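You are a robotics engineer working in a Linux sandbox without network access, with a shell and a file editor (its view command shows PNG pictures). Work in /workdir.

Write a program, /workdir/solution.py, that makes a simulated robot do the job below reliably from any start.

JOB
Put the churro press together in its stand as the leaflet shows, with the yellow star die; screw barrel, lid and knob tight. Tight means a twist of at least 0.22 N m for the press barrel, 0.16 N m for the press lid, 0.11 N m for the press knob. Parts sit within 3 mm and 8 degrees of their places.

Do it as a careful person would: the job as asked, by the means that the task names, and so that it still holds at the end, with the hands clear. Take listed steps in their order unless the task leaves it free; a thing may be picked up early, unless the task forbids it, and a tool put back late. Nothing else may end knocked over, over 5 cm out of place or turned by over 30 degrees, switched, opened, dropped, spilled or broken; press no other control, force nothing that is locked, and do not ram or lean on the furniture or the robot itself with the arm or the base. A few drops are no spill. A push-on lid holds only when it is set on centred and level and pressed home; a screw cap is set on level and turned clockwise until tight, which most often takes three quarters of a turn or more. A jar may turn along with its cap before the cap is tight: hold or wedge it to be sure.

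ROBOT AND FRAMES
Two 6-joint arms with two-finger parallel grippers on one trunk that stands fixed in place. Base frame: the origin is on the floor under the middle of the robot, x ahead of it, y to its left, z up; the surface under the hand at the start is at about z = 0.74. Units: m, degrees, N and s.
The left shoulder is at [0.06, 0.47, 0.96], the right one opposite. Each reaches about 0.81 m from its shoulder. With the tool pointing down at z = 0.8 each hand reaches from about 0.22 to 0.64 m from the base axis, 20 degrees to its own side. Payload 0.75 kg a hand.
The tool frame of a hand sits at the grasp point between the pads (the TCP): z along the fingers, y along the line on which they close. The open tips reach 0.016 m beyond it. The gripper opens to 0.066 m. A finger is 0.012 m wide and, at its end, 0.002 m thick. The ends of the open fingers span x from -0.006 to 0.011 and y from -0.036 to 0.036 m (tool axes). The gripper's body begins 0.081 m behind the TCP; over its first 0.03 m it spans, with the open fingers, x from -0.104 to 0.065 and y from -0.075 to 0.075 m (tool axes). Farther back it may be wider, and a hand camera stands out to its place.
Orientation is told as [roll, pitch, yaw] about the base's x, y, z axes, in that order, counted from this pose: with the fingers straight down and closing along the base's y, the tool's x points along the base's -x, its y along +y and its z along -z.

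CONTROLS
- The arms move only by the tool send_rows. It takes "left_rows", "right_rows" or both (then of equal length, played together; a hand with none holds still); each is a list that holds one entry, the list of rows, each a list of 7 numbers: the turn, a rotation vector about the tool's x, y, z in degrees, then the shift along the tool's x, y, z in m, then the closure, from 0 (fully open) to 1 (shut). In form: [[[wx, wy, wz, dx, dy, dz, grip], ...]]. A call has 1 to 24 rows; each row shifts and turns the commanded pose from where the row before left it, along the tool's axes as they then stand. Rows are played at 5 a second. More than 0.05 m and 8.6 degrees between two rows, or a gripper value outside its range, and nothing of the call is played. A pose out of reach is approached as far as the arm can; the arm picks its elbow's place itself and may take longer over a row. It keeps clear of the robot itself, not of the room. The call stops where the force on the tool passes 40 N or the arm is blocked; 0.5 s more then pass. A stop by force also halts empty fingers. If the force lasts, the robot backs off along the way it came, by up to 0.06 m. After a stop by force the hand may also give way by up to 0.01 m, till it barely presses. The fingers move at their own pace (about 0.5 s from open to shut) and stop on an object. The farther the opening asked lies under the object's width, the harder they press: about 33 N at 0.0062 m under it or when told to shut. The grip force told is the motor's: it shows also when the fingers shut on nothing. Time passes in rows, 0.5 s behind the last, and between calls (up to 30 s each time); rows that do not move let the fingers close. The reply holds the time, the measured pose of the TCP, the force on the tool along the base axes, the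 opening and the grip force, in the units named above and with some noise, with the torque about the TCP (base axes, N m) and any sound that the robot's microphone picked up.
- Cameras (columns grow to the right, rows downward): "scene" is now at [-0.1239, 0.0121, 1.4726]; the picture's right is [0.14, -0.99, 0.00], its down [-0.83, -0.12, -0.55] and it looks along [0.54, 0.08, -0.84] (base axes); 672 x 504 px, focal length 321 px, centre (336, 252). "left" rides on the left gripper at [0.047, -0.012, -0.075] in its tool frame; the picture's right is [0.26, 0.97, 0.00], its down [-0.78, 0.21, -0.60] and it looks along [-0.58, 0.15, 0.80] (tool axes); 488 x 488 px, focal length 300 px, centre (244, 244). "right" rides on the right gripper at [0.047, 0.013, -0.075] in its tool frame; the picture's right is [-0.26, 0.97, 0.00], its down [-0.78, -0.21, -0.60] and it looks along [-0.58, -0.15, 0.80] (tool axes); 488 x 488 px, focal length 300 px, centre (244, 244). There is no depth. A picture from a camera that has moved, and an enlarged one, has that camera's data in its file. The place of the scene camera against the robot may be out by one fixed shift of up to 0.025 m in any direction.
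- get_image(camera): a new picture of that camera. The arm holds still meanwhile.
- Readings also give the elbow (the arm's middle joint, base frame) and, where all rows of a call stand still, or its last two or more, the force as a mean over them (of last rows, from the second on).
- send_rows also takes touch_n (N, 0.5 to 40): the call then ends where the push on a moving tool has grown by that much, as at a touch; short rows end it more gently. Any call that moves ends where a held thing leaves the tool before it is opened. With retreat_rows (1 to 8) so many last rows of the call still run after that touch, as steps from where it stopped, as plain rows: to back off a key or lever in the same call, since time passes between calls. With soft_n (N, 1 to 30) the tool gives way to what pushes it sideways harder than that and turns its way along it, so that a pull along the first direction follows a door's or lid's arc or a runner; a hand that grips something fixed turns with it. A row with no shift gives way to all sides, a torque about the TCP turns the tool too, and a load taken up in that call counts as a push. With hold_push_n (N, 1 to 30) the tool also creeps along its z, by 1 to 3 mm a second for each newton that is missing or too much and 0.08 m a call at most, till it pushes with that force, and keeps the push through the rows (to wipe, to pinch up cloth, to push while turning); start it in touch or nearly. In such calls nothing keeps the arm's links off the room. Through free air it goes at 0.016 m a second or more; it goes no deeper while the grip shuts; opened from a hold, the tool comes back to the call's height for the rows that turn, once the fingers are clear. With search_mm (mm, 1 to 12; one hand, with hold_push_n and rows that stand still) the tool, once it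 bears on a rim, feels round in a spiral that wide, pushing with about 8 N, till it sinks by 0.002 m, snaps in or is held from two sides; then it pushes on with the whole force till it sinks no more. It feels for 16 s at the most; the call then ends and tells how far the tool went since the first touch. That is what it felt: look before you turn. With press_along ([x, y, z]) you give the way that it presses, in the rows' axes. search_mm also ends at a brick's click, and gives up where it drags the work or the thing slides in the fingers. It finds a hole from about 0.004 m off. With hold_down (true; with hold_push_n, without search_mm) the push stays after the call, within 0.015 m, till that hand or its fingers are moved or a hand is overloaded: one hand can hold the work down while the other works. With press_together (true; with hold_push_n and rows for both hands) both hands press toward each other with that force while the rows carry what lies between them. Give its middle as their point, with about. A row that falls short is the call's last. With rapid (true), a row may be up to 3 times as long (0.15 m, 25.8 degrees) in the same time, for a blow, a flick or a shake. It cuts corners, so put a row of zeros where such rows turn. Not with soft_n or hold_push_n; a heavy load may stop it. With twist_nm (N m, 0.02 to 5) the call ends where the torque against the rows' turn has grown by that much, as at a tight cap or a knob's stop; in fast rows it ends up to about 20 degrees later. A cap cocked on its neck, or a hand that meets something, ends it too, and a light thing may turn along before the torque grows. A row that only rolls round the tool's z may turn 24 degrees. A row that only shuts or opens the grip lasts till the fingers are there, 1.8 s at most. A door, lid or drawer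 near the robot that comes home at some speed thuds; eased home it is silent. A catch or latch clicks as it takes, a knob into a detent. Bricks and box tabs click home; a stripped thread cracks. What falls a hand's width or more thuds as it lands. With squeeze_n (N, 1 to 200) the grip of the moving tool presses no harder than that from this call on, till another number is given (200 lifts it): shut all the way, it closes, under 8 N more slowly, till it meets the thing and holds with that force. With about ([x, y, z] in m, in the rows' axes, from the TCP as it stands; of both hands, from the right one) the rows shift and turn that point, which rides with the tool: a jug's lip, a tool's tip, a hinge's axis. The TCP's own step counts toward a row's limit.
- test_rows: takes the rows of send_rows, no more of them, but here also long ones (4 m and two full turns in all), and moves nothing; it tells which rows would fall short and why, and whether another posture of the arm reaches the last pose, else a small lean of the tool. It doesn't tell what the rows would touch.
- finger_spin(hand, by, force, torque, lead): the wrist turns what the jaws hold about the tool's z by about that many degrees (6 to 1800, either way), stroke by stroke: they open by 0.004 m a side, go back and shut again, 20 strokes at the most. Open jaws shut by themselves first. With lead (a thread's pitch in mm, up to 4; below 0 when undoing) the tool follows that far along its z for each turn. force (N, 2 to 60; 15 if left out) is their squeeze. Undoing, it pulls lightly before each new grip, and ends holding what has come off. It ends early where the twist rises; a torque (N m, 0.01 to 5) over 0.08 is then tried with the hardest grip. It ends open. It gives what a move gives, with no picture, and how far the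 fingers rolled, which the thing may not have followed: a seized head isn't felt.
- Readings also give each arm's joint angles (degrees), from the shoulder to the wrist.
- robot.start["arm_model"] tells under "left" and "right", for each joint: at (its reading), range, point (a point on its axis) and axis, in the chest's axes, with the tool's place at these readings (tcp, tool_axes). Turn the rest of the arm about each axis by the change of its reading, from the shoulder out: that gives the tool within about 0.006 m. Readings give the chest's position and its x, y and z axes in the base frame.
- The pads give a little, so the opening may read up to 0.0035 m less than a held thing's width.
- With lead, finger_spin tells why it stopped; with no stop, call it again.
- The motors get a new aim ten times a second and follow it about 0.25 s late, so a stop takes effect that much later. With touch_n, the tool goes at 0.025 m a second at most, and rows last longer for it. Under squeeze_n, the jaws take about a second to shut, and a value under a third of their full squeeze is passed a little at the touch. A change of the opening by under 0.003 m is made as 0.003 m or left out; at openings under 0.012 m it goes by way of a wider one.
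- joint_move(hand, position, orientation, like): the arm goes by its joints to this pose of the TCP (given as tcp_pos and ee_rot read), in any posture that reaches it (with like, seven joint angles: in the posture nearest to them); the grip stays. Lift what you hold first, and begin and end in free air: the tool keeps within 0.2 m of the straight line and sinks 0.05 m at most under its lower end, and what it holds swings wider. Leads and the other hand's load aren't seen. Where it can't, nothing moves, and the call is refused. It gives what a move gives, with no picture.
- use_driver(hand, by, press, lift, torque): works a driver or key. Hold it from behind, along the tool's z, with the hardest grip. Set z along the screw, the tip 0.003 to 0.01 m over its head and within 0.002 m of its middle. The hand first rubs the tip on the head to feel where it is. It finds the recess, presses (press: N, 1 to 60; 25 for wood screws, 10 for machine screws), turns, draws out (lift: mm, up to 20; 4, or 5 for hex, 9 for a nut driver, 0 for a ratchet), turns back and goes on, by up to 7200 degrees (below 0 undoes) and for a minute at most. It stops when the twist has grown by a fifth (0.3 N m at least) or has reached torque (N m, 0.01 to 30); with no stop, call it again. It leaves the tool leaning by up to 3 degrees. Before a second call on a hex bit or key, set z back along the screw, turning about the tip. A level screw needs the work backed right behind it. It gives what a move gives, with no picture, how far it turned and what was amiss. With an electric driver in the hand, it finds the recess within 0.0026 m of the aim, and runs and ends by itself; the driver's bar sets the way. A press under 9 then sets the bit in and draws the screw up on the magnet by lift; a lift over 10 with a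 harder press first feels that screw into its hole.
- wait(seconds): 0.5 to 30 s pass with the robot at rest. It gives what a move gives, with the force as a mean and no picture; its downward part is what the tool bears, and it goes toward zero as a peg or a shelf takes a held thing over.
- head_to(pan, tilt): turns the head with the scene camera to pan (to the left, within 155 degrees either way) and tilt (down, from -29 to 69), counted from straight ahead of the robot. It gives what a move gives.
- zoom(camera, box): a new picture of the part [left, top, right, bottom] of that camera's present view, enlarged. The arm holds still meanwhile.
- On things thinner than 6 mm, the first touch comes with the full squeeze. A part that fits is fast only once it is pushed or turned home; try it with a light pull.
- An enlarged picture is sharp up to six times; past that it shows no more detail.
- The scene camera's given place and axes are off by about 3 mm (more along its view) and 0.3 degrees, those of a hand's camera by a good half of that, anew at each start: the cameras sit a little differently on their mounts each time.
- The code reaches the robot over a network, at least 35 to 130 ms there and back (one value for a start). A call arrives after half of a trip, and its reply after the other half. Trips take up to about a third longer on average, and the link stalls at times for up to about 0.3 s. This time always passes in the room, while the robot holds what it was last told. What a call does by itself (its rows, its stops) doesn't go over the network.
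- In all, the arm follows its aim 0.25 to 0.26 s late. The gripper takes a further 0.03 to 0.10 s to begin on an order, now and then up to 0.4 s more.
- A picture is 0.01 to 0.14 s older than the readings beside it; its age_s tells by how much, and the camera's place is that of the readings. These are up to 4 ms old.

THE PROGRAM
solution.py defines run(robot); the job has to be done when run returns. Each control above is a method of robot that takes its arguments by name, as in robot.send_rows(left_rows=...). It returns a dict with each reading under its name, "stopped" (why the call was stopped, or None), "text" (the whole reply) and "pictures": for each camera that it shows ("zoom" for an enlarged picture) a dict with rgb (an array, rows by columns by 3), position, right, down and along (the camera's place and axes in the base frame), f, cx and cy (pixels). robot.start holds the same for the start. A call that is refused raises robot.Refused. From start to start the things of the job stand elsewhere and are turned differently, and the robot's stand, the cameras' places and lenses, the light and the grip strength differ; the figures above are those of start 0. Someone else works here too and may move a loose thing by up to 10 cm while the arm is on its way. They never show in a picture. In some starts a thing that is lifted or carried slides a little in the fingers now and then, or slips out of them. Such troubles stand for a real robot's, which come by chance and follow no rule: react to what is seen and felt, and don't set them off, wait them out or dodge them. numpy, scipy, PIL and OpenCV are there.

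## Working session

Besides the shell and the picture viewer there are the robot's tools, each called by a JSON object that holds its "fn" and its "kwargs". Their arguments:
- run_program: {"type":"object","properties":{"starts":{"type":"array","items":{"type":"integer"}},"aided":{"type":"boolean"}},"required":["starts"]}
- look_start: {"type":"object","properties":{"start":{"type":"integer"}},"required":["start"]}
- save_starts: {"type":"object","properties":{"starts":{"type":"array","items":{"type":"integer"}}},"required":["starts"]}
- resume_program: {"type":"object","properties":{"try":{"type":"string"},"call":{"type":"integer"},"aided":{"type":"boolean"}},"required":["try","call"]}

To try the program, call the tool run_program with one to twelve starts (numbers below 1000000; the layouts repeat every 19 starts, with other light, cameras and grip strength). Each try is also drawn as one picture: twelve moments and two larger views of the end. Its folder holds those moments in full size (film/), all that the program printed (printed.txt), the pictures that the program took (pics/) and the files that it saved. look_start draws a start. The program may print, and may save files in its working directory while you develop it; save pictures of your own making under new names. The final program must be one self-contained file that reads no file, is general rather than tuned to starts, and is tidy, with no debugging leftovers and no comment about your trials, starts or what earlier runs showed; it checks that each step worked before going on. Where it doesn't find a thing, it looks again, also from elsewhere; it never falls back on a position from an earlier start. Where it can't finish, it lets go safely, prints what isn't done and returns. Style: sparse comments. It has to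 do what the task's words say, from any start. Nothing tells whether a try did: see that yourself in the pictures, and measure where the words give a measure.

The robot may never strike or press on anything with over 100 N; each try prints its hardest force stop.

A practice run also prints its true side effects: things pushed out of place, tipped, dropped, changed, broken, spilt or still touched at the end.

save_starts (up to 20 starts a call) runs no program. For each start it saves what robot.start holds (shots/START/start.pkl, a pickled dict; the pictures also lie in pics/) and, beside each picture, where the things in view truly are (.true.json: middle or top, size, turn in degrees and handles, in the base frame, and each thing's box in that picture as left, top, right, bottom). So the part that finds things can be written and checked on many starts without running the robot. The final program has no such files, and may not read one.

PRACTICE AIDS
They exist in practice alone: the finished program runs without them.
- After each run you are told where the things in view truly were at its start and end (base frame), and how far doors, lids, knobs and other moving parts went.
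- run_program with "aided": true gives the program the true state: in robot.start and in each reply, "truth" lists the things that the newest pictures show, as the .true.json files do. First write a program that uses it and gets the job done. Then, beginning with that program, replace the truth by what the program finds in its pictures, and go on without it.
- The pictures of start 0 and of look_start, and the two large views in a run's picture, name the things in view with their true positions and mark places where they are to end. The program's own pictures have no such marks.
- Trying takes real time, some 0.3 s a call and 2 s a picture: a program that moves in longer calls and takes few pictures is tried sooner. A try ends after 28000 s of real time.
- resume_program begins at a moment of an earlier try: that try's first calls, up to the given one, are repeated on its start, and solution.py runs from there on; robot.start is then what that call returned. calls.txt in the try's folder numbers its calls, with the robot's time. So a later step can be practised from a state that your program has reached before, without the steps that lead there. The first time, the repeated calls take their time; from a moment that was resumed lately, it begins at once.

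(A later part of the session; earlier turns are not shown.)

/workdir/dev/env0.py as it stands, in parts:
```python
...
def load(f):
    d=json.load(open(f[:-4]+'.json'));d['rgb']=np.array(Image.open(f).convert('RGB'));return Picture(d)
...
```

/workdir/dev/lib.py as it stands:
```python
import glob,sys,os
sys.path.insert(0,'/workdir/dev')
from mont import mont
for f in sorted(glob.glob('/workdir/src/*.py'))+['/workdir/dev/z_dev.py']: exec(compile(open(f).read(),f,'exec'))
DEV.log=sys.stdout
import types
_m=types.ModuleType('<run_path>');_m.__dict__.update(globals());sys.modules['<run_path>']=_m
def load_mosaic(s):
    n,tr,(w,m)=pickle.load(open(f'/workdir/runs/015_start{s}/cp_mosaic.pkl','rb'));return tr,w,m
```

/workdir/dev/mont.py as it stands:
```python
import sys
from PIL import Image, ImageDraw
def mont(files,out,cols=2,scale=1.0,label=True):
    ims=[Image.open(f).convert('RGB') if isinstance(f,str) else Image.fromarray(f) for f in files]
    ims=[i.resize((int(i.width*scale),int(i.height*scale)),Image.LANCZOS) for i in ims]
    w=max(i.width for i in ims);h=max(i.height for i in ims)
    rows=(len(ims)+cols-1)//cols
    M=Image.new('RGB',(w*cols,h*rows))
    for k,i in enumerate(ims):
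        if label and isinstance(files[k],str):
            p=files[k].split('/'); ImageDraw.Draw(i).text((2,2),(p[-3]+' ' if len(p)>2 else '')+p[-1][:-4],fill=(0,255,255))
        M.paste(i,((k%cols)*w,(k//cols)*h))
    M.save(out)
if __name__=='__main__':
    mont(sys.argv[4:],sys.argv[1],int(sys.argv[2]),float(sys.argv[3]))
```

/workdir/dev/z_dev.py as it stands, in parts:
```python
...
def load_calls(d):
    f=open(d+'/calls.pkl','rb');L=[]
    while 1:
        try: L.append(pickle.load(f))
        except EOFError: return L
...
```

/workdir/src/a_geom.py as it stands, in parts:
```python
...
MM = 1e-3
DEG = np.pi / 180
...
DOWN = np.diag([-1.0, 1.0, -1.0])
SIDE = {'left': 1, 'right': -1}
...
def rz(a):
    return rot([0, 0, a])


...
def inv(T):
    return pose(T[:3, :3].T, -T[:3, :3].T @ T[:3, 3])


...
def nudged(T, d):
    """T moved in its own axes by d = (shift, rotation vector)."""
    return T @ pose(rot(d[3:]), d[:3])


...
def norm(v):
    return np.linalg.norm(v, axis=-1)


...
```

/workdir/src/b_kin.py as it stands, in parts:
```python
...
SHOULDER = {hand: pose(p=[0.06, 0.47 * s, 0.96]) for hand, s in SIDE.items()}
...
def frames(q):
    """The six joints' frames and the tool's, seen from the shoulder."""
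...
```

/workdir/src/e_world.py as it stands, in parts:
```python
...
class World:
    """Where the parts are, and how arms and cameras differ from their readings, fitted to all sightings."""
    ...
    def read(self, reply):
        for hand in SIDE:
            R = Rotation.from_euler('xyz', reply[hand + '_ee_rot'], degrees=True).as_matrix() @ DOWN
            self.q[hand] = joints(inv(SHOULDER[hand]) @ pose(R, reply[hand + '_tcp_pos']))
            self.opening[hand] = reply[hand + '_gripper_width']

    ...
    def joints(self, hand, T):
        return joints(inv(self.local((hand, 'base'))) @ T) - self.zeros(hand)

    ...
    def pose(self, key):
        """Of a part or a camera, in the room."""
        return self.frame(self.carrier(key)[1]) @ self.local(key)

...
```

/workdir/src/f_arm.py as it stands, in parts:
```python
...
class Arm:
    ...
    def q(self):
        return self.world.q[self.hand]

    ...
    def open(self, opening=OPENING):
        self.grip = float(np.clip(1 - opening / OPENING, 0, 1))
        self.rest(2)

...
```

{"fn": "run_program", "kwargs": {"starts": [0,3,5,10,12,16], "aided": true}}

```text
start 0: the program ran to its end; ended at 569 s after 361 calls; force stops 0; side effects: churro barrel is still touched; picture: runs/022_start0/film.png
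truly, at the start (base frame, m): press stand middle [0.506, 0.087, 0.765], turned 68.0 degrees; nozzle ring middle [0.483, 0.27, 0.758], turned -90.0 degrees; star die middle [0.496, 0.436, 0.759], turned 73.0 degrees; sealing ring middle [0.483, 0.38, 0.756], turned -90.0 degrees; press piston middle [0.445, -0.316, 0.838], turned -177.0 degrees; handle bar middle [0.388, -0.11, 0.754], turned -90.0 degrees; press barrel middle [0.488, -0.065, 0.811], turned -90.0 degrees; press lid middle [0.483, -0.15, 0.757], turned -90.0 degrees; press knob middle [0.551, -0.167, 0.753], turned -34.0 degrees; flat die middle [0.393, 0.25, 0.758], turned -90.0 degrees; barrel tray middle [0.438, -0.15, 0.749], turned -90.0 degrees; nozzle tray middle [0.438, 0.33, 0.749], turned -90.0 degrees; round die middle [0.393, 0.41, 0.758], turned -90.0 degrees; churro press leaflet middle [0.732, 0.056, 0.873], turned -95.0 degrees
truly, at the end (base frame, m): press stand middle [0.295, 0.117, 0.765], turned 68.0 degrees; nozzle ring middle [0.276, 0.028, 0.776], turned 34.0 degrees; star die middle [0.277, 0.031, 0.768], turned -88.0 degrees; sealing ring middle [0.275, 0.029, 0.778], turned 90.0 degrees; press piston middle [0.445, -0.316, 0.838], turned -177.0 degrees; handle bar middle [0.388, -0.11, 0.754], turned -90.0 degrees; press barrel middle [0.271, 0.011, 0.85], turned -93.0 degrees; press lid middle [0.483, -0.15, 0.757], turned -90.0 degrees; barrel tray middle [0.438, -0.15, 0.749], turned -90.0 degrees; flat die middle [0.395, 0.246, 0.758], turned -90.0 degrees; nozzle tray middle [0.44, 0.325, 0.749], turned -90.0 degrees
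Trying again: something is in the way of the left hand.
Trying again: something is in the way of the left hand.
Trying again: the barrel has slipped.
Trying again: the barrel has slipped.
Trying again: the barrel has slipped.
Trying again: the barrel has slipped.
Stopped: the barrel has slipped. Not fitted: barrel, piston, lid, bar, knob.
6, in recover
    self.set_down(arm, name, free_spots(world, self.eyes.ground, name))
    ~~~~~~~~~~~~~^^^^^^^^^^^^^^^^^^^^^^^^^^^^^^^^^^^^^^^^^^^^^^^^^^^^^^
  File "solution.py", line 1525, in set_down
    self.still_held(arm, name)
    ~~~~~~~~~~~~~~~^^^^^^^^^^^
  File "solution.py", line 1494, in still_held
    raise Trouble(f'the {name} has slipped')
<run_path>.Trouble: the barrel has slipped

start 3: the program ran to its end; ended at 867 s after 559 calls; force stops 0; side effects: none; picture: runs/022_start3/film.png
truly, at the start (base frame, m): press stand middle [0.329, -0.011, 0.765], turned -3.0 degrees; nozzle ring middle [0.452, 0.164, 0.758], turned 47.0 degrees; star die middle [0.343, 0.23, 0.758], turned -90.0 degrees; sealing ring middle [0.433, 0.28, 0.756], turned -90.0 degrees; press piston middle [0.424, -0.428, 0.838], turned -12.0 degrees; handle bar middle [0.338, -0.21, 0.754], turned -90.0 degrees; press barrel middle [0.444, -0.146, 0.811], turned -69.0 degrees; press lid middle [0.292, -0.417, 0.751], turned 98.0 degrees; press knob middle [0.479, -0.425, 0.753], turned -166.0 degrees; flat die middle [0.343, 0.15, 0.758], turned -90.0 degrees; nozzle tray middle [0.388, 0.23, 0.749], turned -90.0 degrees; round die middle [0.343, 0.31, 0.758], turned -90.0 degrees; churro press leaflet middle [0.687, -0.044, 0.873], turned -93.0 degrees; barrel tray middle [0.388, -0.25, 0.749], turned -90.0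 degrees
truly, at the end (base frame, m): press stand middle [0.298, -0.051, 0.765], turned -2.0 degrees; nozzle ring middle [0.398, -0.168, 0.758], turned 139.0 degrees; star die middle [0.398, -0.169, 0.755], turned 72.0 degrees; sealing ring middle [0.398, -0.169, 0.766], turned 108.0 degrees; press piston middle [0.424, -0.428, 0.838], turned -12.0 degrees; handle bar middle [0.338, -0.214, 0.754], turned -90.0 degrees; press barrel middle [0.398, -0.168, 0.834], turned -120.0 degrees; press lid middle [0.292, -0.417, 0.751], turned 98.0 degrees; press knob middle [0.479, -0.425, 0.753], turned -166.0 degrees; round die middle [0.343, 0.31, 0.758], turned -90.0 degrees; barrel tray middle [0.388, -0.253, 0.749], turned -89.0 degrees; nozzle tray middle [0.388, 0.23, 0.749], turned -90.0 degrees
Trying again: something is in the way of the left hand.
Trying again: the die has slipped.
Trying again: the seal is not where it was.
Trying again: no arm can bring the barrel.
Trying again: something is in the way of the right hand.
Trying again: something is in the way of the right hand.
Trying again: something is in the way of the right hand.
Trying again: something is in the way of the right hand.
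Stopped: something is in the way of the right hand. Not fitted: barrel, piston, lid, bar, knob.

start 5: the program ran to its end; ended at 1367 s after 930 calls; force stops 0; side effects: none; picture: runs/022_start5/film.png
truly, at the start (base frame, m): press stand middle [0.373, 0.21, 0.765], turned -86.0 degrees; nozzle ring middle [0.37, 0.362, 0.758], turned 158.0 degrees; star die middle [0.355, 0.535, 0.755], turned -2.0 degrees; sealing ring middle [0.383, 0.48, 0.756], turned -90.0 degrees; press piston middle [0.386, -0.075, 0.844], turned -23.0 degrees; handle bar middle [0.288, -0.01, 0.754], turned -90.0 degrees; press barrel middle [0.339, 0.041, 0.811], turned 171.0 degrees; press lid middle [0.397, -0.224, 0.751], turned 56.0 degrees; press knob middle [0.264, -0.157, 0.759], turned -132.0 degrees; barrel tray middle [0.338, -0.05, 0.749], turned -90.0 degrees; flat die middle [0.293, 0.35, 0.758], turned -90.0 degrees; nozzle tray middle [0.338, 0.43, 0.749], turned -90.0 degrees; round die middle [0.293, 0.51, 0.758], turned -90.0 degrees; churro press leaflet middle [0.635, 0.152, 0.873], turned -94.0 degrees
truly, at the end (base frame, m): press stand middle [0.373, 0.21, 0.765], turned -86.0 degrees; nozzle ring middle [0.373, 0.21, 0.792], turned 91.0 degrees; star die middle [0.373, 0.21, 0.783], turned -34.0 degrees; sealing ring middle [0.374, 0.21, 0.794], turned -155.0 degrees; handle bar middle [0.373, 0.209, 0.97], turned -160.0 degrees; press barrel middle [0.373, 0.21, 0.861], turned -77.0 degrees; press lid middle [0.373, 0.21, 0.929], turned 173.0 degrees; press knob middle [0.373, 0.21, 0.991], turned 135.0 degrees; round die middle [0.293, 0.51, 0.758], turned -90.0 degrees; nozzle tray middle [0.338, 0.43, 0.749],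 turned -90.0 degrees; flat die middle [0.293, 0.35, 0.758], turned -90.0 degrees
truly, parts that move: front door knob turns from 0 (shut) to 55 (open) degrees: -0 at the start, -0 to -0 on the way, -0 at the end; front door latch bolt slides from 0 (shut) to 13 (open) mm: -0 at the start, -0 to -0 on the way, -0 at the end
Trying again: the left arm was stopped.
Trying again: the left arm was stopped.
Trying again: no arm can bring the lid.
Trying again: the knob does not come within reach.

start 10: the program ran to its end; ended at 712 s after 496 calls; force stops 0; side effects: churro piston is still touched; picture: runs/022_start10/film.png
truly, at the start (base frame, m): press stand middle [0.341, 0.147, 0.765], turned -69.0 degrees; nozzle ring middle [0.383, 0.32, 0.758], turned -90.0 degrees; star die middle [0.293, 0.38, 0.758], turned -90.0 degrees; sealing ring middle [0.383, 0.43, 0.756], turned -90.0 degrees; press piston middle [0.208, -0.12, 0.838], turned -11.0 degrees; handle bar middle [0.226, 0.018, 0.748], turned -89.0 degrees; press barrel middle [0.317, -0.009, 0.768], turned 172.0 degrees; press lid middle [0.383, -0.1, 0.757], turned -90.0 degrees; press knob middle [0.42, -0.216, 0.759], turned 155.0 degrees; nozzle tray middle [0.338, 0.38, 0.749], turned -90.0 degrees; flat die middle [0.293, 0.3, 0.758], turned -90.0 degrees; round die middle [0.293, 0.46, 0.758], turned -90.0 degrees; churro press leaflet middle [0.638, 0.14, 0.873], turned -90.0 degrees; barrel tray middle [0.338, -0.1, 0.749], turned -90.0 degrees; yellow t-shirt middle [0.591, 0.618, 0.777], its own corners (two of the hem, then the upper outer ends) [[0.588, 0.622, 0.769], [0.597, 0.613, 0.746], [0.612, 0.687, 0.746], [0.602, 0.538, 0.766]], the middle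 of its top edge [0.653, 0.622, 0.75], 21% lying open; white wash basket middle [0.598, 0.625, 0.78], turned 0.0 degrees
truly, at the end (base frame, m): press stand middle [0.341, 0.147, 0.765], turned -69.0 degrees; nozzle ring middle [0.341, 0.147, 0.792], turned -130.0 degrees; sealing ring middle [0.341, 0.147, 0.794], turned -146.0 degrees; press piston middle [0.244, -0.176, 0.898], turned -113.0 degrees; handle bar middle [0.226, 0.018, 0.748], turned -89.0 degrees; press barrel middle [0.341, 0.147, 0.861], turned -91.0 degrees; press lid middle [0.383, -0.1, 0.757], turned -90.0 degrees; press knob middle [0.42, -0.216, 0.759], turned 155.0 degrees; barrel tray middle [0.338, -0.1, 0.749], turned -90.0 degrees; round die middle [0.292, 0.461, 0.758], turned -90.0 degrees; nozzle tray middle [0.338, 0.381, 0.749], turned -90.0 degrees; flat die middle [0.293, 0.301, 0.758], turned -90.0 degrees; yellow t-shirt middle [0.591, 0.618, 0.777], its own corners (two of the hem, then the upper outer ends) [[0.588, 0.622, 0.769], [0.597, 0.613, 0.746], [0.612, 0.687, 0.746], [0.602, 0.538, 0.766]], the middle of its top edge [0.653, 0.622, 0.75], 21% lying open
Trying again: the left arm was stopped.
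Trying again: the piston has slipped.
Trying again: the piston has slipped.
Trying again: the piston has slipped.
Trying again: the piston has slipped.
Trying again: the piston has slipped.
Stopped: the piston has slipped. Not fitted: piston, lid, bar, knob.
6, in recover
    self.set_down(arm, name, free_spots(world, self.eyes.ground, name))
    ~~~~~~~~~~~~~^^^^^^^^^^^^^^^^^^^^^^^^^^^^^^^^^^^^^^^^^^^^^^^^^^^^^^
  File "solution.py", line 1525, in set_down
    self.still_held(arm, name)
    ~~~~~~~~~~~~~~~^^^^^^^^^^^
  File "solution.py", line 1494, in still_held
    raise Trouble(f'the {name} has slipped')
<run_path>.Trouble: the piston has slipped

start 12: the program ran to its end; ended at 2286 s after 1966 calls; force stops 0; side effects: none; picture: runs/022_start12/film.png
truly, at the start (base frame, m): press stand middle [0.43, -0.002, 0.765], turned -179.0 degrees; nozzle ring middle [0.504, 0.17, 0.758], turned 177.0 degrees; star die middle [0.418, 0.237, 0.756], turned 114.0 degrees; sealing ring middle [0.533, 0.28, 0.756], turned -90.0 degrees; press piston middle [0.535, -0.262, 0.844], turned -174.0 degrees; handle bar middle [0.438, -0.21, 0.754], turned -90.0 degrees; press barrel middle [0.538, -0.165, 0.811], turned -90.0 degrees; press lid middle [0.553, -0.408, 0.751], turned 26.0 degrees; press knob middle [0.41, -0.318, 0.759], turned 151.0 degrees; flat die middle [0.443, 0.15, 0.758], turned -90.0 degrees; barrel tray middle [0.488, -0.25, 0.749], turned -90.0 degrees; nozzle tray middle [0.488, 0.23, 0.749], turned -90.0 degrees; round die middle [0.443, 0.31, 0.758], turned -90.0 degrees
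truly, at the end (base frame, m): press stand middle [0.323, -0.047, 0.765], turned 178.0 degrees; nozzle ring middle [0.323, -0.047, 0.792], turned 55.0 degrees; star die middle [0.323, -0.047, 0.783], turned -25.0 degrees; sealing ring middle [0.323, -0.048, 0.794], turned -45.0 degrees; press piston middle [0.323, -0.048, 0.89], turned 166.0 degrees; handle bar middle [0.438, -0.21, 0.754], turned -90.0 degrees; press barrel middle [0.323, -0.047, 0.861], turned 144.0 degrees; press lid middle [0.322, -0.048, 0.928], turned -115.0 degrees; press knob middle [0.41, -0.318, 0.759], turned 151.0 degrees; round die middle [0.444, 0.308, 0.758], turned -89.0 degrees
Trying again: the stand is not where it was.
Trying again: the seal is not where it was.
Trying again: the seal is not where it was.
Trying again: the seal is not where it was.
Trying again: the seal is not where it was.
Trying again: no arm can bring the barrel.
Trying again: the piston does not go into its place.
Trying again: the lid does not get tight.
Trying again: the lid does not get tight.
Trying again: the lid does not get tight.
Trying again: the lid does not get tight.
Trying again: the lid does not get tight.
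Stopped: the lid does not get tight. Not fitted: lid, bar, knob.

start 16: the program ran to its end; ended at 1953 s after 1429 calls; force stops 1, the hardest at 40 N; side effects: none; picture: runs/022_start16/film.png
truly, at the start (base frame, m): press stand middle [0.46, 0.046, 0.765], turned -88.0 degrees; nozzle ring middle [0.476, 0.254, 0.758], turned -1.0 degrees; star die middle [0.322, 0.311, 0.75], turned -53.0 degrees; sealing ring middle [0.482, 0.326, 0.756], turned -90.0 degrees; press piston middle [0.517, -0.383, 0.838], turned -6.0 degrees; handle bar middle [0.402, -0.166, 0.754], turned 50.0 degrees; press barrel middle [0.491, -0.17, 0.768], turned 95.0 degrees; press lid middle [0.412, -0.386, 0.751], turned -123.0 degrees; press knob middle [0.494, -0.248, 0.759], turned -110.0 degrees; flat die middle [0.393, 0.196, 0.758], turned -90.0 degrees; barrel tray middle [0.438, -0.2, 0.749], turned -90.0 degrees; nozzle tray middle [0.437, 0.276, 0.749], turned -90.0 degrees; round die middle [0.392, 0.356, 0.758], turned -90.0 degrees
truly, at the end (base frame, m): press stand middle [0.284, 0.08, 0.765], turned -89.0 degrees; nozzle ring middle [0.284, 0.08, 0.792], turned -89.0 degrees; star die middle [0.285, 0.081, 0.783], turned -15.0 degrees; sealing ring middle [0.284, 0.081, 0.794], turned -126.0 degrees; press piston middle [0.284, 0.081, 0.89], turned 117.0 degrees; handle bar middle [0.284, 0.081, 0.97], turned 67.0 degrees; press barrel middle [0.284, 0.08, 0.861], turned -26.0 degrees; press lid middle [0.284, 0.08, 0.929], turned -82.0 degrees; press knob middle [0.284, 0.081, 0.991], turned -50.0 degrees; round die middle [0.396, 0.363, 0.758], turned -91.0 degrees; nozzle tray middle [0.439, 0.283, 0.749], turned -91.0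 degrees
Trying again: the seal has slipped.
Trying again: no arm can bring the lid.
Trying again: the left arm was stopped.
Trying again: the lid does not get tight.
Trying again: no arm can bring the knob.
```

```bash
cd /workdir; cat > dev/tr.sh <<'E'
#!/bin/bash
# tr.sh run before [max]
grep -B${2:-6} -m${3:-9} "TROUBLE" runs/$1/log.txt | sed 's/  */ /g; s/ @ .*> \([a-z_]*:[0-9]* > [a-z_]*\):[0-9]*$/ @ \1/; s/score //; s/share /sh /; s/lean/L/; s/yaw/Y/' | cut -c1-150
E
cat > dev/lg.sh <<'E'
#!/bin/bash
# lg.sh run from to
awk -v a=$2 -v b=$3 '$1>=a && $1<=b' runs/$1/log.txt | sed 's/  */ /g; s/ @ .*> \([a-z_]*:[0-9]* > [a-z_]*\):[0-9]*$/ @ \1/; s/score //; s/share /sh /; s/lean/L/; s/yaw/Y/; s/^ \([0-9]*\) [0-9]*/\1/' | cut -c1-${4:-150}
E
chmod +x dev/*.sh; dev/tr.sh 022_start0 11 3; echo; dev/tr.sh 022_start3 7 5
```

```text
 188 317 see barrel scene 0.88 sh 1.00 chi 0.1 [-0.25 0.04 0.36 -0.02 -0.07 -0.00] (494.2 -72.3 745.4 L 0.1 Y -0)
 189 317 see piston scene 0.80 sh 1.00 chi 0.0 [-0.02 0.03 0.07 -0.02 -0.03 0.00] (443.6 -319.9 746.9 L 1.2 Y 0)
 190 317 see seal scene 0.97 sh 0.70 chi 0.6 [-2.35 -1.33 2.70 -0.03 0.23 0.00] (497.1 374.9 750.5 L 0.5 Y -0)
 190 317 PLAN seal left tilt 0 cost 0.8 (direct 0.8, first 0.4 last 0.4) False
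 192 323 travel left [-9. 31. 96. 1. 57. 6.] miss [ 0.31 0.27 0.04 -0.05 -0.06 0.55]
 193 323 see seal left 0.58 sh 0.96 chi 413.2 [-4.02 -4.10 -1.37 -7.69 4.36 -0.08] (494.5 371.6 747.6 L 8.5 Y -0)
 193 323 PICK seal (494.5 371.6 747.6 L 8.5 Y -0) TRUE@193 [0.483, 0.38, 0.756] y-90 t0
 195 328 line up [-0.54 -2.47 -5.74 0.18 0.04 0.18]
 196 330 line up [ 1.07 -2.98 -5.95 0.05 -0.44 0.08]
 197 333 line up [-2.90 -0.57 -5.35 0.11 0.07 0.09]
 198 336 line up [-1.80 -0.10 -5.32 0.29 0.42 0.18]
 198 336 TROUBLE something is in the way of the left hand @ seize:1479 > line_up
--
 325 532 see stand left 0.92 sh 0.35 chi 1.6 [ 0.31 -0.28 0.16 0.06 0.02 -0.03] (301.4 112.2 740.2 L 0.0 Y 67)
 326 532 see ring scene 0.91 sh 0.40 chi 2.2 [-0.13 0.34 0.27 -0.07 -0.05 0.00] (301.0 112.2 780.2 L 0.2 Y 7)
 327 532 see ring left 0.89 sh 0.28 chi 1.1 [ 0.33 0.08 0.10 0.02 0.07 0.01] (301.4 112.0 780.1 L 0.1 Y 7)
 328 532 see barrel scene 0.88 sh 0.58 chi 1.2 [-0.29 0.28 0.30 0.07 0.06 -0.00] (299.6 113.0 824.3 L 0.2 Y 172)
 329 532 see barrel left 0.88 sh 0.91 chi 0.5 [ 0.07 -0.17 0.04 -0.06 -0.03 -0.00] (299.9 112.7 823.9 L 0.1 Y 172)
 329 532 in hand barrel 46.2 (1.0 -0.4 -132.5 L 0.4 Y 90) TRUE@329 [0.294, 0.117, 0.889] y82 t0
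 331 536 line up [ 0.69 -0.70 -4.42 -0.23 -0.20 0.13]
 332 538 line up [ 1.03 -2.78 -2.12 -0.57 -0.45 0.11]
 333 541 line up [-0.45 1.56 -0.81 0.11 0.04 -0.07]
 334 544 line up [ 0.49 -1.23 2.98 -0.12 -0.12 -0.08]
 335 546 line up [-0.68 3.61 -7.17 0.65 0.27 -0.06]
 335 546 TROUBLE something is in the way of the left hand @ approach:1053 > line_up
 338 556 travel left [-65. 35. 66. 2. 81. 25.] miss [-0.33 -0.91 -0.01 -0.06 -0.68 0.13]
 339 556 see barrel scene 0.05 sh 0.36 chi 0.2 [ 0.22 0.14 0.13 -0.01 0.01 0.00] (275.6 -8.5 783.5 L 1.6 Y -0)
 340 556 see barrel left 0.36 sh 0.91 chi 9.8 [ 0.02 1.12 -0.88 0.44 0.08 0.00] (275.4 -7.5 782.5 L 1.2 Y -0)
 341 556 see barrel scene 0.09 sh 0.36 chi 32.7 [-0.08 -1.78 -0.01 0.77 -0.06 0.02] (275.3 -10.4 783.4 L 1.0 Y -0)
 341 556 TROUBLE the barrel has slipped @ set_down:1525 > still_held

 189 326 line up [ 1.16 -0.04 -1.79 -0.57 -0.27 0.15]
 190 329 line up [ 0.54 -0.44 0.41 -0.56 -0.26 0.12]
 191 331 line up [ 0.05 0.12 0.11 -0.66 -0.27 0.16]
 192 334 line up [ 0.83 -1.52 4.94 -0.46 -0.14 0.22]
 193 337 line up [-0.29 1.04 -1.86 -0.15 -0.06 0.31]
 194 339 line up [ 0.63 -1.99 3.52 -0.66 -0.25 0.17]
 195 342 line up [-1.03 2.34 -5.95 0.05 0.03 0.26]
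 195 342 TROUBLE something is in the way of the left hand @ approach:1053 > line_up
 197 347 travel left [-58. 41. 78. 5. 60. 15.] miss [-0.03 0.22 0.52 0.19 -0.62 -0.5 ]
 197 347 hidden die scene
 198 347 see die left 0.42 sh 0.75 chi 38.7 [-0.80 0.98 -0.67 0.41 0.05 0.00] (340.6 54.1 770.0 L 0.6 Y -30)
 198 347 hidden die scene
 198 347 TROUBLE the die has slipped @ set_down:1525 > still_held
--
 260 422 see stand scene 0.94 sh 0.53 chi 0.1 [-0.03 -0.04 0.03 -0.05 0.06 -0.03] (292.7 -52.3 740.0 L 0.1 Y -3)
 261 422 see barrel scene 0.96 sh 0.15 chi 0.0 [-0.04 -0.04 0.07 -0.04 -0.02 -0.00] (438.3 -150.5 745.1 L 0.1 Y -0)
 262 422 see piston scene 0.82 sh 1.00 chi 0.0 [-0.04 0.04 0.09 -0.03 -0.03 -0.00] (413.9 -426.9 746.0 L 1.1 Y 0)
 262 422 hidden seal scene
 262 422 PLAN seal left tilt 0 cost 1.5 (direct 1.5, first 0.4 last 1.1) False
 264 428 travel left [-27. 28. 103. 6. 49. 1.] miss [-0.22 0.93 0.13 0.35 -0.57 -0.6 ]
 265 428 see seal left 0.53 sh 0.97 chi 302.3 [-3.60 -3.65 -1.01 -6.35 5.47 -0.02] (429.1 276.5 748.0 L 7.9 Y -0)
 265 428 TROUBLE the seal is not where it was @ pick:1503 > hover
--
 312 487 SITS seal (0.4 -0.2 52.1 L 0.0 Y 165) TRUE@312 [0.298, -0.051, 0.794] y-33 t0
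 312 487 CHECKPOINT mount_seal 312
 312 487 STEP mount barrel cpu 29
 313 487 see stand scene 0.94 sh 0.52 chi 0.1 [-0.03 -0.05 -0.06 -0.02 0.08 -0.03] (292.7 -52.4 740.0 L 0.1 Y -3)
 314 487 see barrel scene 0.87 sh 0.80 chi 0.2 [-0.34 0.01 0.30 -0.03 0.03 0.00] (438.0 -150.6 745.4 L 0.1 Y -0)
 315 487 see piston scene 0.83 sh 1.00 chi 0.0 [ 0.00 0.02 0.02 -0.01 -0.01 -0.00] (414.0 -426.9 746.0 L 1.1 Y 0)
 315 487 PLAN barrel left tilt 0 cost inf (direct inf, first 0.1 last inf) False
 315 487 TROUBLE no arm can bring the barrel @ fetch:1540 > plan
--
 343 522 see barrel scene 0.94 sh 0.47 chi 5.0 [ 0.18 0.45 -0.17 0.34 -0.48 0.01] (292.7 -54.7 821.3 L 0.4 Y 162)
 344 522 see barrel right 0.93 sh 0.89 chi 2.5 [ 0.11 0.23 -0.27 0.14 -0.24 0.00] (292.7 -54.7 821.1 L 0.4 Y 162)
 344 522 in hand barrel 45.0 (1.2 1.0 -135.1 L 0.7 Y -45) TRUE@344 [0.297, -0.053, 0.886] y99 t0
 346 526 line up [-0.13 1.54 -5.20 0.14 -0.16 -0.02]
 347 529 line up [ 2.19 2.35 -2.88 0.64 -0.44 0.10]
 348 532 line up [-0.47 0.77 2.89 0.13 0.08 0.15]
 349 534 line up [-1.66 -3.31 -6.51 -0.42 0.48 0.16]
 349 534 TROUBLE something is in the way of the right hand @ approach:1053 > line_up
```

```bash
cd /workdir && cat dev/u4.py; export OPENBLAS_NUM_THREADS=1; python3 dev/u4.py runs/022_start3 186 196;  python3 dev/u4.py runs/022_start0 330 336
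```

```text
exec(open('/workdir/dev/lib.py').read())
L=load_calls('runs/'+sys.argv[1]);w=World();h=sys.argv[2];A=None
for n,name,k,r in L:
    if 'clock' not in r: continue
    w.read(r)
    if name=='joint_move' and k['hand']==h:
        A=inv(SHOULDER[h])@pose(Rotation.from_euler('xyz',k['orientation'],degrees=True).as_matrix()@DOWN,k['position']);continue
    if name!='send_rows' or h+'_rows' not in k or A is None: continue
    Q=[]
    for row in k[h+'_rows'][0]: A=nudged(A,np.r_[row[3:6],np.radians(row[:3])]);Q.append(joints(A))
    if int(sys.argv[3])<=n<=int(sys.argv[4]) and (len(Q)==10 or len(sys.argv)>5):
        print(n,len(Q),'aim',np.degrees(Q[-1][:5]),'lag',np.degrees(Q[-1]-w.q[h])[:5],'exc',np.degrees(Q[3]-Q[-1])[:3] if len(Q)==10 else '')Traceback (most recent call last):
  File "/workdir/dev/u4.py", line 2, in <module>
    L=load_calls('runs/'+sys.argv[1]);w=World();h=sys.argv[2];A=None
  File "/workdir/dev/z_dev.py", line 61, in load_calls
    f=open(d+'/calls.pkl','rb');L=[]
FileNotFoundError: [Errno 2] No such file or directory: 'runs/runs/022_start3/calls.pkl'
Traceback (most recent call last):
  File "/workdir/dev/u4.py", line 2, in <module>
    L=load_calls('runs/'+sys.argv[1]);w=World();h=sys.argv[2];A=None
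  File "/workdir/dev/z_dev.py", line 61, in load_calls
    f=open(d+'/calls.pkl','rb');L=[]
FileNotFoundError: [Errno 2] No such file or directory: 'runs/runs/022_start0/calls.pkl'
```

```bash
cd /workdir && dev/tr.sh 022_start5 4 5; echo; dev/tr.sh 022_start10 5 3; echo; dev/tr.sh 022_start16 4 5
```

```text
 21 39 travel left [ 55. 4. 136. -46. 70. 19.] miss [ 0.13 0.14 -0.14 0.12 -0.05 -0.07]
 22 39 see die left 0.97 sh 1.00 chi 7.5 [21.48 -9.55 12.87 -1.03 -1.65 0.04] (368.6 528.5 756.4 L 1.9 Y 0)
 23 43 STOP left None left hand out of reach, approached as far as the arm can: row 14 (row 14: the arm would meet the robot's body; short by 0.012 m 
 24 44 regained [-0.14 0.49 0.34 0.05 0.05 -0.01]
 24 44 TROUBLE the left arm was stopped @ follow:961 > play
--
 216 315 line up [ 0.59 -0.09 -0.28 -0.09 -0.21 0.01]
 217 316 CLOSED barrel 45.6 33.2 [ 0.19 -0.07 0.02 -0.00 -0.24 0.11]
 218 318 STOP left stopped in row 6 (left hand): the held thing left the tool; the commanded pose is now the measured one left joints allow a turn abo
 219 319 regained [ 0.02 1.08 0.45 -0.08 -0.1 0.04]
 219 319 TROUBLE the left arm was stopped @ follow:961 > play
--
 499 719 lower [-0.79 0.42 -3.68 -0.19 -0.05 0.16] pushed 2.9 [-2.1, -2.0, 8.1]
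 502 724 SET DOWN lid (349.8 -8.4 746.0 L 0.0 Y -45) TRUE@502 [0.352, -0.008, 0.757] y11 t0
 503 724 see lid scene 0.80 sh 0.29 chi 1.5 [ 0.28 0.61 0.16 0.57 0.66 0.01] (350.1 -7.8 746.2 L 0.9 Y -45)
 503 724 PLAN lid left tilt 40 cost inf (direct inf, first 0.4 last 0.6) False
 503 724 TROUBLE no arm can bring the lid @ fetch:1540 > plan
--
 742 1072 line up [-0.35 1.66 3.89 0.28 -0.21 0.48]
 743 1072 lower [-0.98 1.23 -4.03 0.16 -0.02 0.54] pushed 1.4 [-7.2, -12.3, 6.2]
 744 1073 lower [-1.44 0.52 -4.03 -0.03 0.05 0.34] pushed 2.9 [-5.4, -8.3, 6.8]
 747 1078 SET DOWN knob (413.4 12.5 746.0 L 0.0 Y 180) TRUE@747 [0.415, 0.015, 0.759] y48 t0
 747 1078 TROUBLE the knob does not come within reach @ mount:1693 > fetch:1545

 16 10 see piston scene 0.90 sh 0.61 chi 72.8 [-4.23 1.62 -0.64 0.02 0.11 -0.00] (197.3 -114.9 748.8 L 0.6 Y 0)
 17 36 travel left [-48. 43. 70. -33. 86. -32.] miss [ 0.05 0.12 0.07 0.32 -0.14 0.17]
 18 36 see bar left 0.94 sh 0.68 chi 3.6 [ 8.28 2.51 -6.95 1.49 -1.48 -3.07] (226.0 24.4 732.3 L 1.7 Y 88)
 20 43 STOP left None left hand out of reach, approached as far as the arm can: row 4 (row 4: the arm would meet the robot's body; short by 0.01 m and
 21 44 regained [ 0.17 0.05 0.49 0.13 -0.1 0.26]
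 21 44 TROUBLE the left arm was stopped @ follow:961 > play
--
 427 625 see barrel scene 0.83 sh 0.70 chi 0.6 [ 0.09 -0.14 0.10 0.04 0.00 0.00] (338.9 147.3 796.4 L 0.1 Y 176)
 427 625 hidden barrel left
 428 625 see piston scene 0.17 sh 0.73 chi 509.7 [ 4.98 2.78 3.80 -0.15 -0.10 0.00] (345.4 150.9 949.5 L 0.5 Y 21)
 429 625 see piston left 0.51 sh 0.35 chi 98.3 [ 1.93 0.02 3.38 -1.62 -1.93 0.01] (342.4 148.2 949.1 L 2.8 Y 21)
 430 625 see piston scene 0.19 sh 0.75 chi 1421.1 [ 8.14 3.32 6.61 -0.40 -0.21 -0.00] (348.6 151.5 952.4 L 0.7 Y 21)
 430 625 TROUBLE the piston has slipped @ insert:1587 > still_held
--
 465 679 line up [-4.78 6.98 -10.55 0.20 -0.12 0.15]
 466 682 line up [-0.14 -0.26 0.18 0.26 -0.20 0.13]
 467 684 CLOSED piston 9.6 32.7 [ 0.67 -0.94 0.20 0.36 -0.19 0.13]
 469 686 see piston right 0.46 sh 0.13 chi 13.9 [ 2.72 0.68 -1.68 1.07 0.56 -1.46] (270.1 -71.6 803.4 L 93.2 Y 15)
 470 686 see piston scene 0.13 sh 0.97 chi 343.1 [-11.29 -0.87 -8.86 -0.47 -0.14 -0.05] (256.0 -73.2 796.2 L 91.5 Y 16)
 470 686 TROUBLE the piston has slipped @ pick:1508 > still_held

 200 327 line up [ 0.72 3.14 -1.37 0.01 -0.02 0.01]
 201 330 line up [ 1.36 1.51 -0.35 0.02 -0.21 -0.07]
 202 332 line up [-0.54 -0.25 -0.26 0.11 -0.05 0.02]
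 203 335 CLOSED seal 0.9 32.7 [ 1.30 -2.59 1.82 -0.49 -0.67 -0.22]
 204 337 TROUBLE the seal has slipped @ pick:1508 > still_held
--
 552 828 STEP mount lid cpu 47
 553 828 see stand scene 0.96 sh 0.40 chi 0.0 [-0.05 0.01 0.09 0.01 0.01 0.01] (284.8 84.2 740.1 L 0.0 Y 92)
 553 828 hidden lid scene
 553 828 PLAN lid left tilt 40 cost inf (direct inf, first 0.4 last inf) False
 553 828 TROUBLE no arm can bring the lid @ fetch:1540 > plan
--
 863 1248 screw lid 1337 twist -0.17 lag 1.76 (-0.8 -0.3 178.0 L 0.1 Y -59) [-2.3, 3.0, 5.9]
 864 1248 screw lid 1342 twist -0.18 lag 1.90 (-0.6 -0.3 177.6 L 0.1 Y -64) [-1.0, 0.8, 7.7]
 865 1250 STOP left stopped in row 1 (left hand): the force on the tool passed its limit at 40 N (the readings are from after the stop); the commanded
 866 1250 regained [0. 0.96 0.35 0. 0. 0. ]
 866 1250 TROUBLE the left arm was stopped @ roll:1090 > play
--
1021 1394 screw lid 1966 twist -0.08 lag 0.61 (-0.5 1.1 181.0 L 0.1 Y 32) [-3.4, 3.1, 0.1]
1022 1395 screw lid 1971 twist -0.11 lag 0.64 (-0.4 1.2 181.0 L 0.2 Y 27) [-5.8, 7.6, 0.1]
1023 1396 screw lid 1976 twist -0.13 lag 0.79 (-0.4 1.2 180.9 L 0.2 Y 22) [-4.7, 7.0, -0.2]
1024 1396 screw lid 1981 twist -0.11 lag 0.87 (-0.4 1.2 180.9 L 0.2 Y 17) [-2.0, 4.9, -0.7]
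1027 1400 TROUBLE the lid does not get tight @ mount:1700 > tighten:1676
--
1262 1682 lower [ 0.21 0.44 -3.87 0.06 -0.02 -0.20] pushed 2.9 [1.6, 1.7, 9.8]
1265 1686 SET DOWN knob (397.8 33.6 740.0 L 0.0 Y -15) TRUE@1265 [0.397, 0.03, 0.753] y-128 t0
1266 1686 see knob scene 0.71 sh 0.60 chi 3.3 [ 0.00 -0.37 -0.24 0.59 -1.22 -0.00] (397.8 33.2 739.8 L 1.4 Y -15)
1266 1686 PLAN knob left tilt 40 cost inf (direct inf, first 0.6 last 0.5) False
1266 1686 TROUBLE no arm can bring the knob @ fetch:1540 > plan
```

```bash
cd /workdir && export OPENBLAS_NUM_THREADS=1; python3 dev/u4.py 022_start3 left 186 196;  python3 dev/u4.py 022_start0 left 330 336; python3 dev/u4.py 022_start3 right 345 350; grep -h "STOP" runs/022_start{5,10}/log.txt | cut -c1-500
cat > dev/u12.py <<'E'
import sys,re,numpy as np,glob
np.set_printoptions(precision=2,suppress=True,linewidth=200)
for f in sys.argv[1:]:
    E=[];cur=[]
    for l in open('runs/%s/log.txt'%f):
        if 'line up' in l: cur.append([float(v) for v in re.findall(r'-?\d+\.\d+',l)])
        elif cur: E.append(np.array(cur));cur=[]
    print(f,'n',len(E),'tries',[len(e)-1 for e in E])
E
python3 dev/u12.py 022_start{0,3,5,10,12,16}
```

```text
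189 10 aim [-67.59  54.76  45.66   4.53  78.73] lag [-0.   -0.99  0.83 -0.1  -0.37] exc [ 0.69 -2.24 -2.15]
190 10 aim [-67.49  55.02  45.5    4.53  78.63] lag [ 0.03 -0.81  0.42 -0.1  -0.13] exc [ 0.69 -2.26 -2.1 ]
191 10 aim [-67.47  55.12  45.26   4.52  78.76] lag [ 0.04 -1.05  0.9  -0.14 -0.46] exc [ 0.69 -2.25 -2.12]
192 10 aim [-67.46  54.21  47.03   4.55  77.21] lag [ 0.07 -1.38  0.59 -0.15 -0.29] exc [ 0.69 -2.31 -2.03]
193 10 aim [-67.45  54.47  45.58   4.53  78.4 ] lag [ 0.07 -1.18  0.58 -0.12 -0.15] exc [ 0.69 -2.16 -2.3 ]
194 10 aim [-67.44  54.34  46.04   4.54  78.08] lag [ 0.05 -1.34  0.03 -0.14  0.  ] exc [ 0.69 -2.2  -2.23]
195 10 aim [-67.46  54.82  44.41   4.52  79.22] lag [ 0.04 -0.79  0.12 -0.14  0.12] exc [ 0.69 -2.06 -2.48]
332 10 aim [-55.09  17.22  89.66   0.93  76.86] lag [-0.01 -0.06 -0.5   0.18  0.09] exc [-0.66 -2.1  -2.58]
333 10 aim [-55.21  17.09  90.24   0.97  75.69] lag [ 0.04 -0.18 -0.21  0.19  0.04] exc [-0.66 -2.14 -2.55]
334 10 aim [-55.14  16.85  90.75   0.97  75.41] lag [-0.   -0.41 -0.46  0.2   0.23] exc [-0.66 -2.16 -2.53]
335 10 aim [-55.17  16.89  90.37   0.97  75.76] lag [ 0.14  0.24  0.26  0.31 -0.28] exc [-0.66 -2.13 -2.56]
347 10 aim [60.91 24.9  75.99  1.75 76.27] lag [ 0.23 -0.24 -0.27 -0.18 -0.08] exc [-0.69 -2.   -3.09]
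348 10 aim [60.86 24.74 76.84  1.7  74.8 ] lag [ 0.23 -0.37 -0.59 -0.03  0.3 ] exc [-0.69 -2.07 -3.  ]
349 10 aim [60.91 24.73 76.55  1.69 75.1 ] lag [ 0.11 -0.02  0.37  0.06 -0.34] exc [-0.69 -2.04 -3.04]
  23    43 STOP left None left hand out of reach, approached as far as the arm can: row 14 (row 14: the arm would meet the robot's body; short by 0.012 m and 6.0 degrees) | left joints allow a turn about the tool's z of: [190.0, -150.0]
 218   318 STOP left stopped in row 6 (left hand): the held thing left the tool; the commanded pose is now the measured one left joints allow a turn about the tool's z of: [210.0, -130.0] | stopped in row 6 (left hand): the held thing left the tool; the commanded pose is now the measured one
  20    43 STOP left None left hand out of reach, approached as far as the arm can: row 4 (row 4: the arm would meet the robot's body; short by 0.01 m and 2.0 degrees) | left joints allow a turn about the tool's z of: [270.0, -10.0]
022_start0 n 14 tries [2, 2, 3, 3, 4, 3, 4, 3, 2, 3, 3, 2, 2, 4]
022_start3 n 26 tries [2, 4, 9, 9, 3, 7, 1, 2, 2, 2, 4, 2, 3, 3, 2, 3, 3, 2, 3, 2, 2, 3, 4, 4, 3, 2]
022_start5 n 41 tries [2, 2, 3, 5, 4, 5, 2, 3, 5, 2, 2, 2, 2, 9, 8, 3, 4, 3, 2, 2, 2, 2, 2, 2, 5, 3, 4, 2, 3, 2, 2, 2, 2, 2, 2, 3, 2, 2, 2, 2, 2]
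022_start10 n 20 tries [2, 7, 2, 5, 2, 2, 3, 2, 2, 3, 2, 2, 4, 2, 5, 5, 5, 7, 4, 2]
022_start12 n 45 tries [2, 2, 9, 6, 1, 6, 4, 4, 4, 2, 2, 4, 2, 2, 3, 2, 3, 3, 6, 4, 5, 3, 1, 2, 4, 3, 3, 3, 2, 2, 2, 2, 3, 2, 2, 2, 2, 3, 2, 3, 2, 3, 2, 3, 3]
022_start16 n 54 tries [2, 3, 4, 3, 5, 2, 3, 2, 3, 2, 6, 5, 3, 2, 3, 2, 2, 2, 2, 3, 3, 3, 2, 3, 2, 2, 3, 2, 4, 6, 2, 7, 2, 3, 2, 2, 3, 2, 2, 2, 2, 2, 2, 4, 2, 2, 3, 3, 2, 2, 2, 2, 2, 2]
```

```bash
cd /workdir && export OPENBLAS_NUM_THREADS=1; cat > dev/u13.py <<'E'
exec(open('/workdir/dev/lib.py').read())
ALL=[]
for run in sys.argv[1:]:
  L=load_calls('runs/'+run)
  for h in SIDE:
    w=World();w.read(pickle.load(open('shots/%d/start.pkl'%int(run.split('start')[1]),'rb')));A=frames(w.q[h])[-1];prev=None;k_=0;D=[]
    for n,name,k,r in L:
        if 'clock' not in r: continue
        w.read(r)
        if name=='joint_move' and k['hand']==h:
            A=inv(SHOULDER[h])@pose(Rotation.from_euler('xyz',k['orientation'],degrees=True).as_matrix()@DOWN,k['position']);continue
        if name!='send_rows' or h+'_rows' not in k: continue
        rows=k[h+'_rows'][0]
        for row in rows: A=nudged(A,np.r_[row[3:6],np.radians(row[:3])])
        if len(rows)==10 and not any(rows[3][:6]):
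            k_+=1;lag=frames(w.q[h])[-1][:3,3]-A[:3,3];jl=np.degrees(joints(A)-w.q[h]);R=rz(-w.q[h][0])
            if k_>2: D.append([*(R@(lag-prev[0]))/MM,norm(rows[0][:3]),w.q[h][2]/DEG,*(jl-prev[1])[:5],n])
            prev=lag,jl
        else: k_=0
    D=np.array(D)
    if len(D): print(run,h,len(D),'median abs',np.median(abs(D[:,:3]),0),'p90',np.percentile(abs(D[:,:3]),90,axis=0));ALL.append(D)
D=np.vstack(ALL)
for nm,m in(('askew',D[:,3]>.1),('plain',D[:,3]<.1)):
    for lo,hi in((0,60),(60,80),(80,100),(100,180)):
        X=D[m&(D[:,4]>lo)&(D[:,4]<hi)]
        if len(X): print(nm,lo,len(X),np.median(abs(X[:,:3]),0),np.percentile(abs(X[:,:3]),90,axis=0),X[:,5:10].std(0))
print(np.corrcoef(D[:,5:10].T))
E
python3 dev/u13.py 022_start{0,3,5,10,12,16}
```

```text
022_start0 left 11 median abs [0.35 0.24 0.48] p90 [2.09 0.59 5.25]
022_start0 right 1 median abs [1.81 0.35 1.81] p90 [1.81 0.35 1.81]
022_start3 left 24 median abs [0.93 0.25 1.88] p90 [1.75 0.69 4.3 ]
022_start3 right 11 median abs [0.79 1.45 3.18] p90 [2.21 3.34 5.85]
022_start5 left 34 median abs [0.32 0.3  0.37] p90 [0.92 0.86 0.7 ]
022_start5 right 4 median abs [0.86 0.68 0.59] p90 [1.38 0.98 0.7 ]
022_start10 left 27 median abs [0.57 0.5  0.36] p90 [1.31 1.04 1.08]
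022_start10 right 1 median abs [0.05 0.44 0.73] p90 [0.05 0.44 0.73]
022_start12 left 20 median abs [1.02 0.26 2.56] p90 [1.78 0.59 4.53]
022_start12 right 28 median abs [0.28 0.3  0.5 ] p90 [0.71 0.5  1.43]
022_start16 left 36 median abs [0.41 0.46 0.45] p90 [0.93 0.87 1.08]
022_start16 right 4 median abs [0.23 0.22 0.36] p90 [0.31 0.46 0.9 ]
askew 0 5 [0.95 1.01 3.18] [1.4  2.24 5.44] [0.12 0.33 0.11 0.13 0.15]
askew 60 9 [0.88 0.5  2.39] [2.15 3.41 5.83] [0.16 0.37 0.25 0.16 0.22]
askew 80 13 [0.52 0.48 0.32] [1.82 0.93 1.78] [0.11 0.17 0.27 0.18 0.32]
askew 100 3 [0.42 0.63 0.33] [0.86 0.68 0.4 ] [0.04 0.06 0.12 0.17 0.1 ]
plain 0 38 [0.93 0.23 2.37] [1.89 0.5  4.2 ] [0.04 0.26 0.4  0.04 0.29]
plain 60 26 [0.64 0.45 0.7 ] [1.25 1.38 1.86] [0.09 0.14 0.29 0.06 0.22]
plain 80 75 [0.34 0.37 0.43] [0.95 0.86 1.34] [0.08 0.15 0.18 0.06 0.13]
plain 100 32 [0.25 0.39 0.37] [0.88 0.74 0.75] [0.09 0.09 0.14 0.06 0.15]
[[ 1.    0.07  0.07 -0.18  0.09]
 [ 0.07  1.   -0.21  0.26  0.22]
 [ 0.07 -0.21  1.    0.09 -0.74]
 [-0.18  0.26  0.09  1.    0.08]
 [ 0.09  0.22 -0.74  0.08  1.  ]]
```

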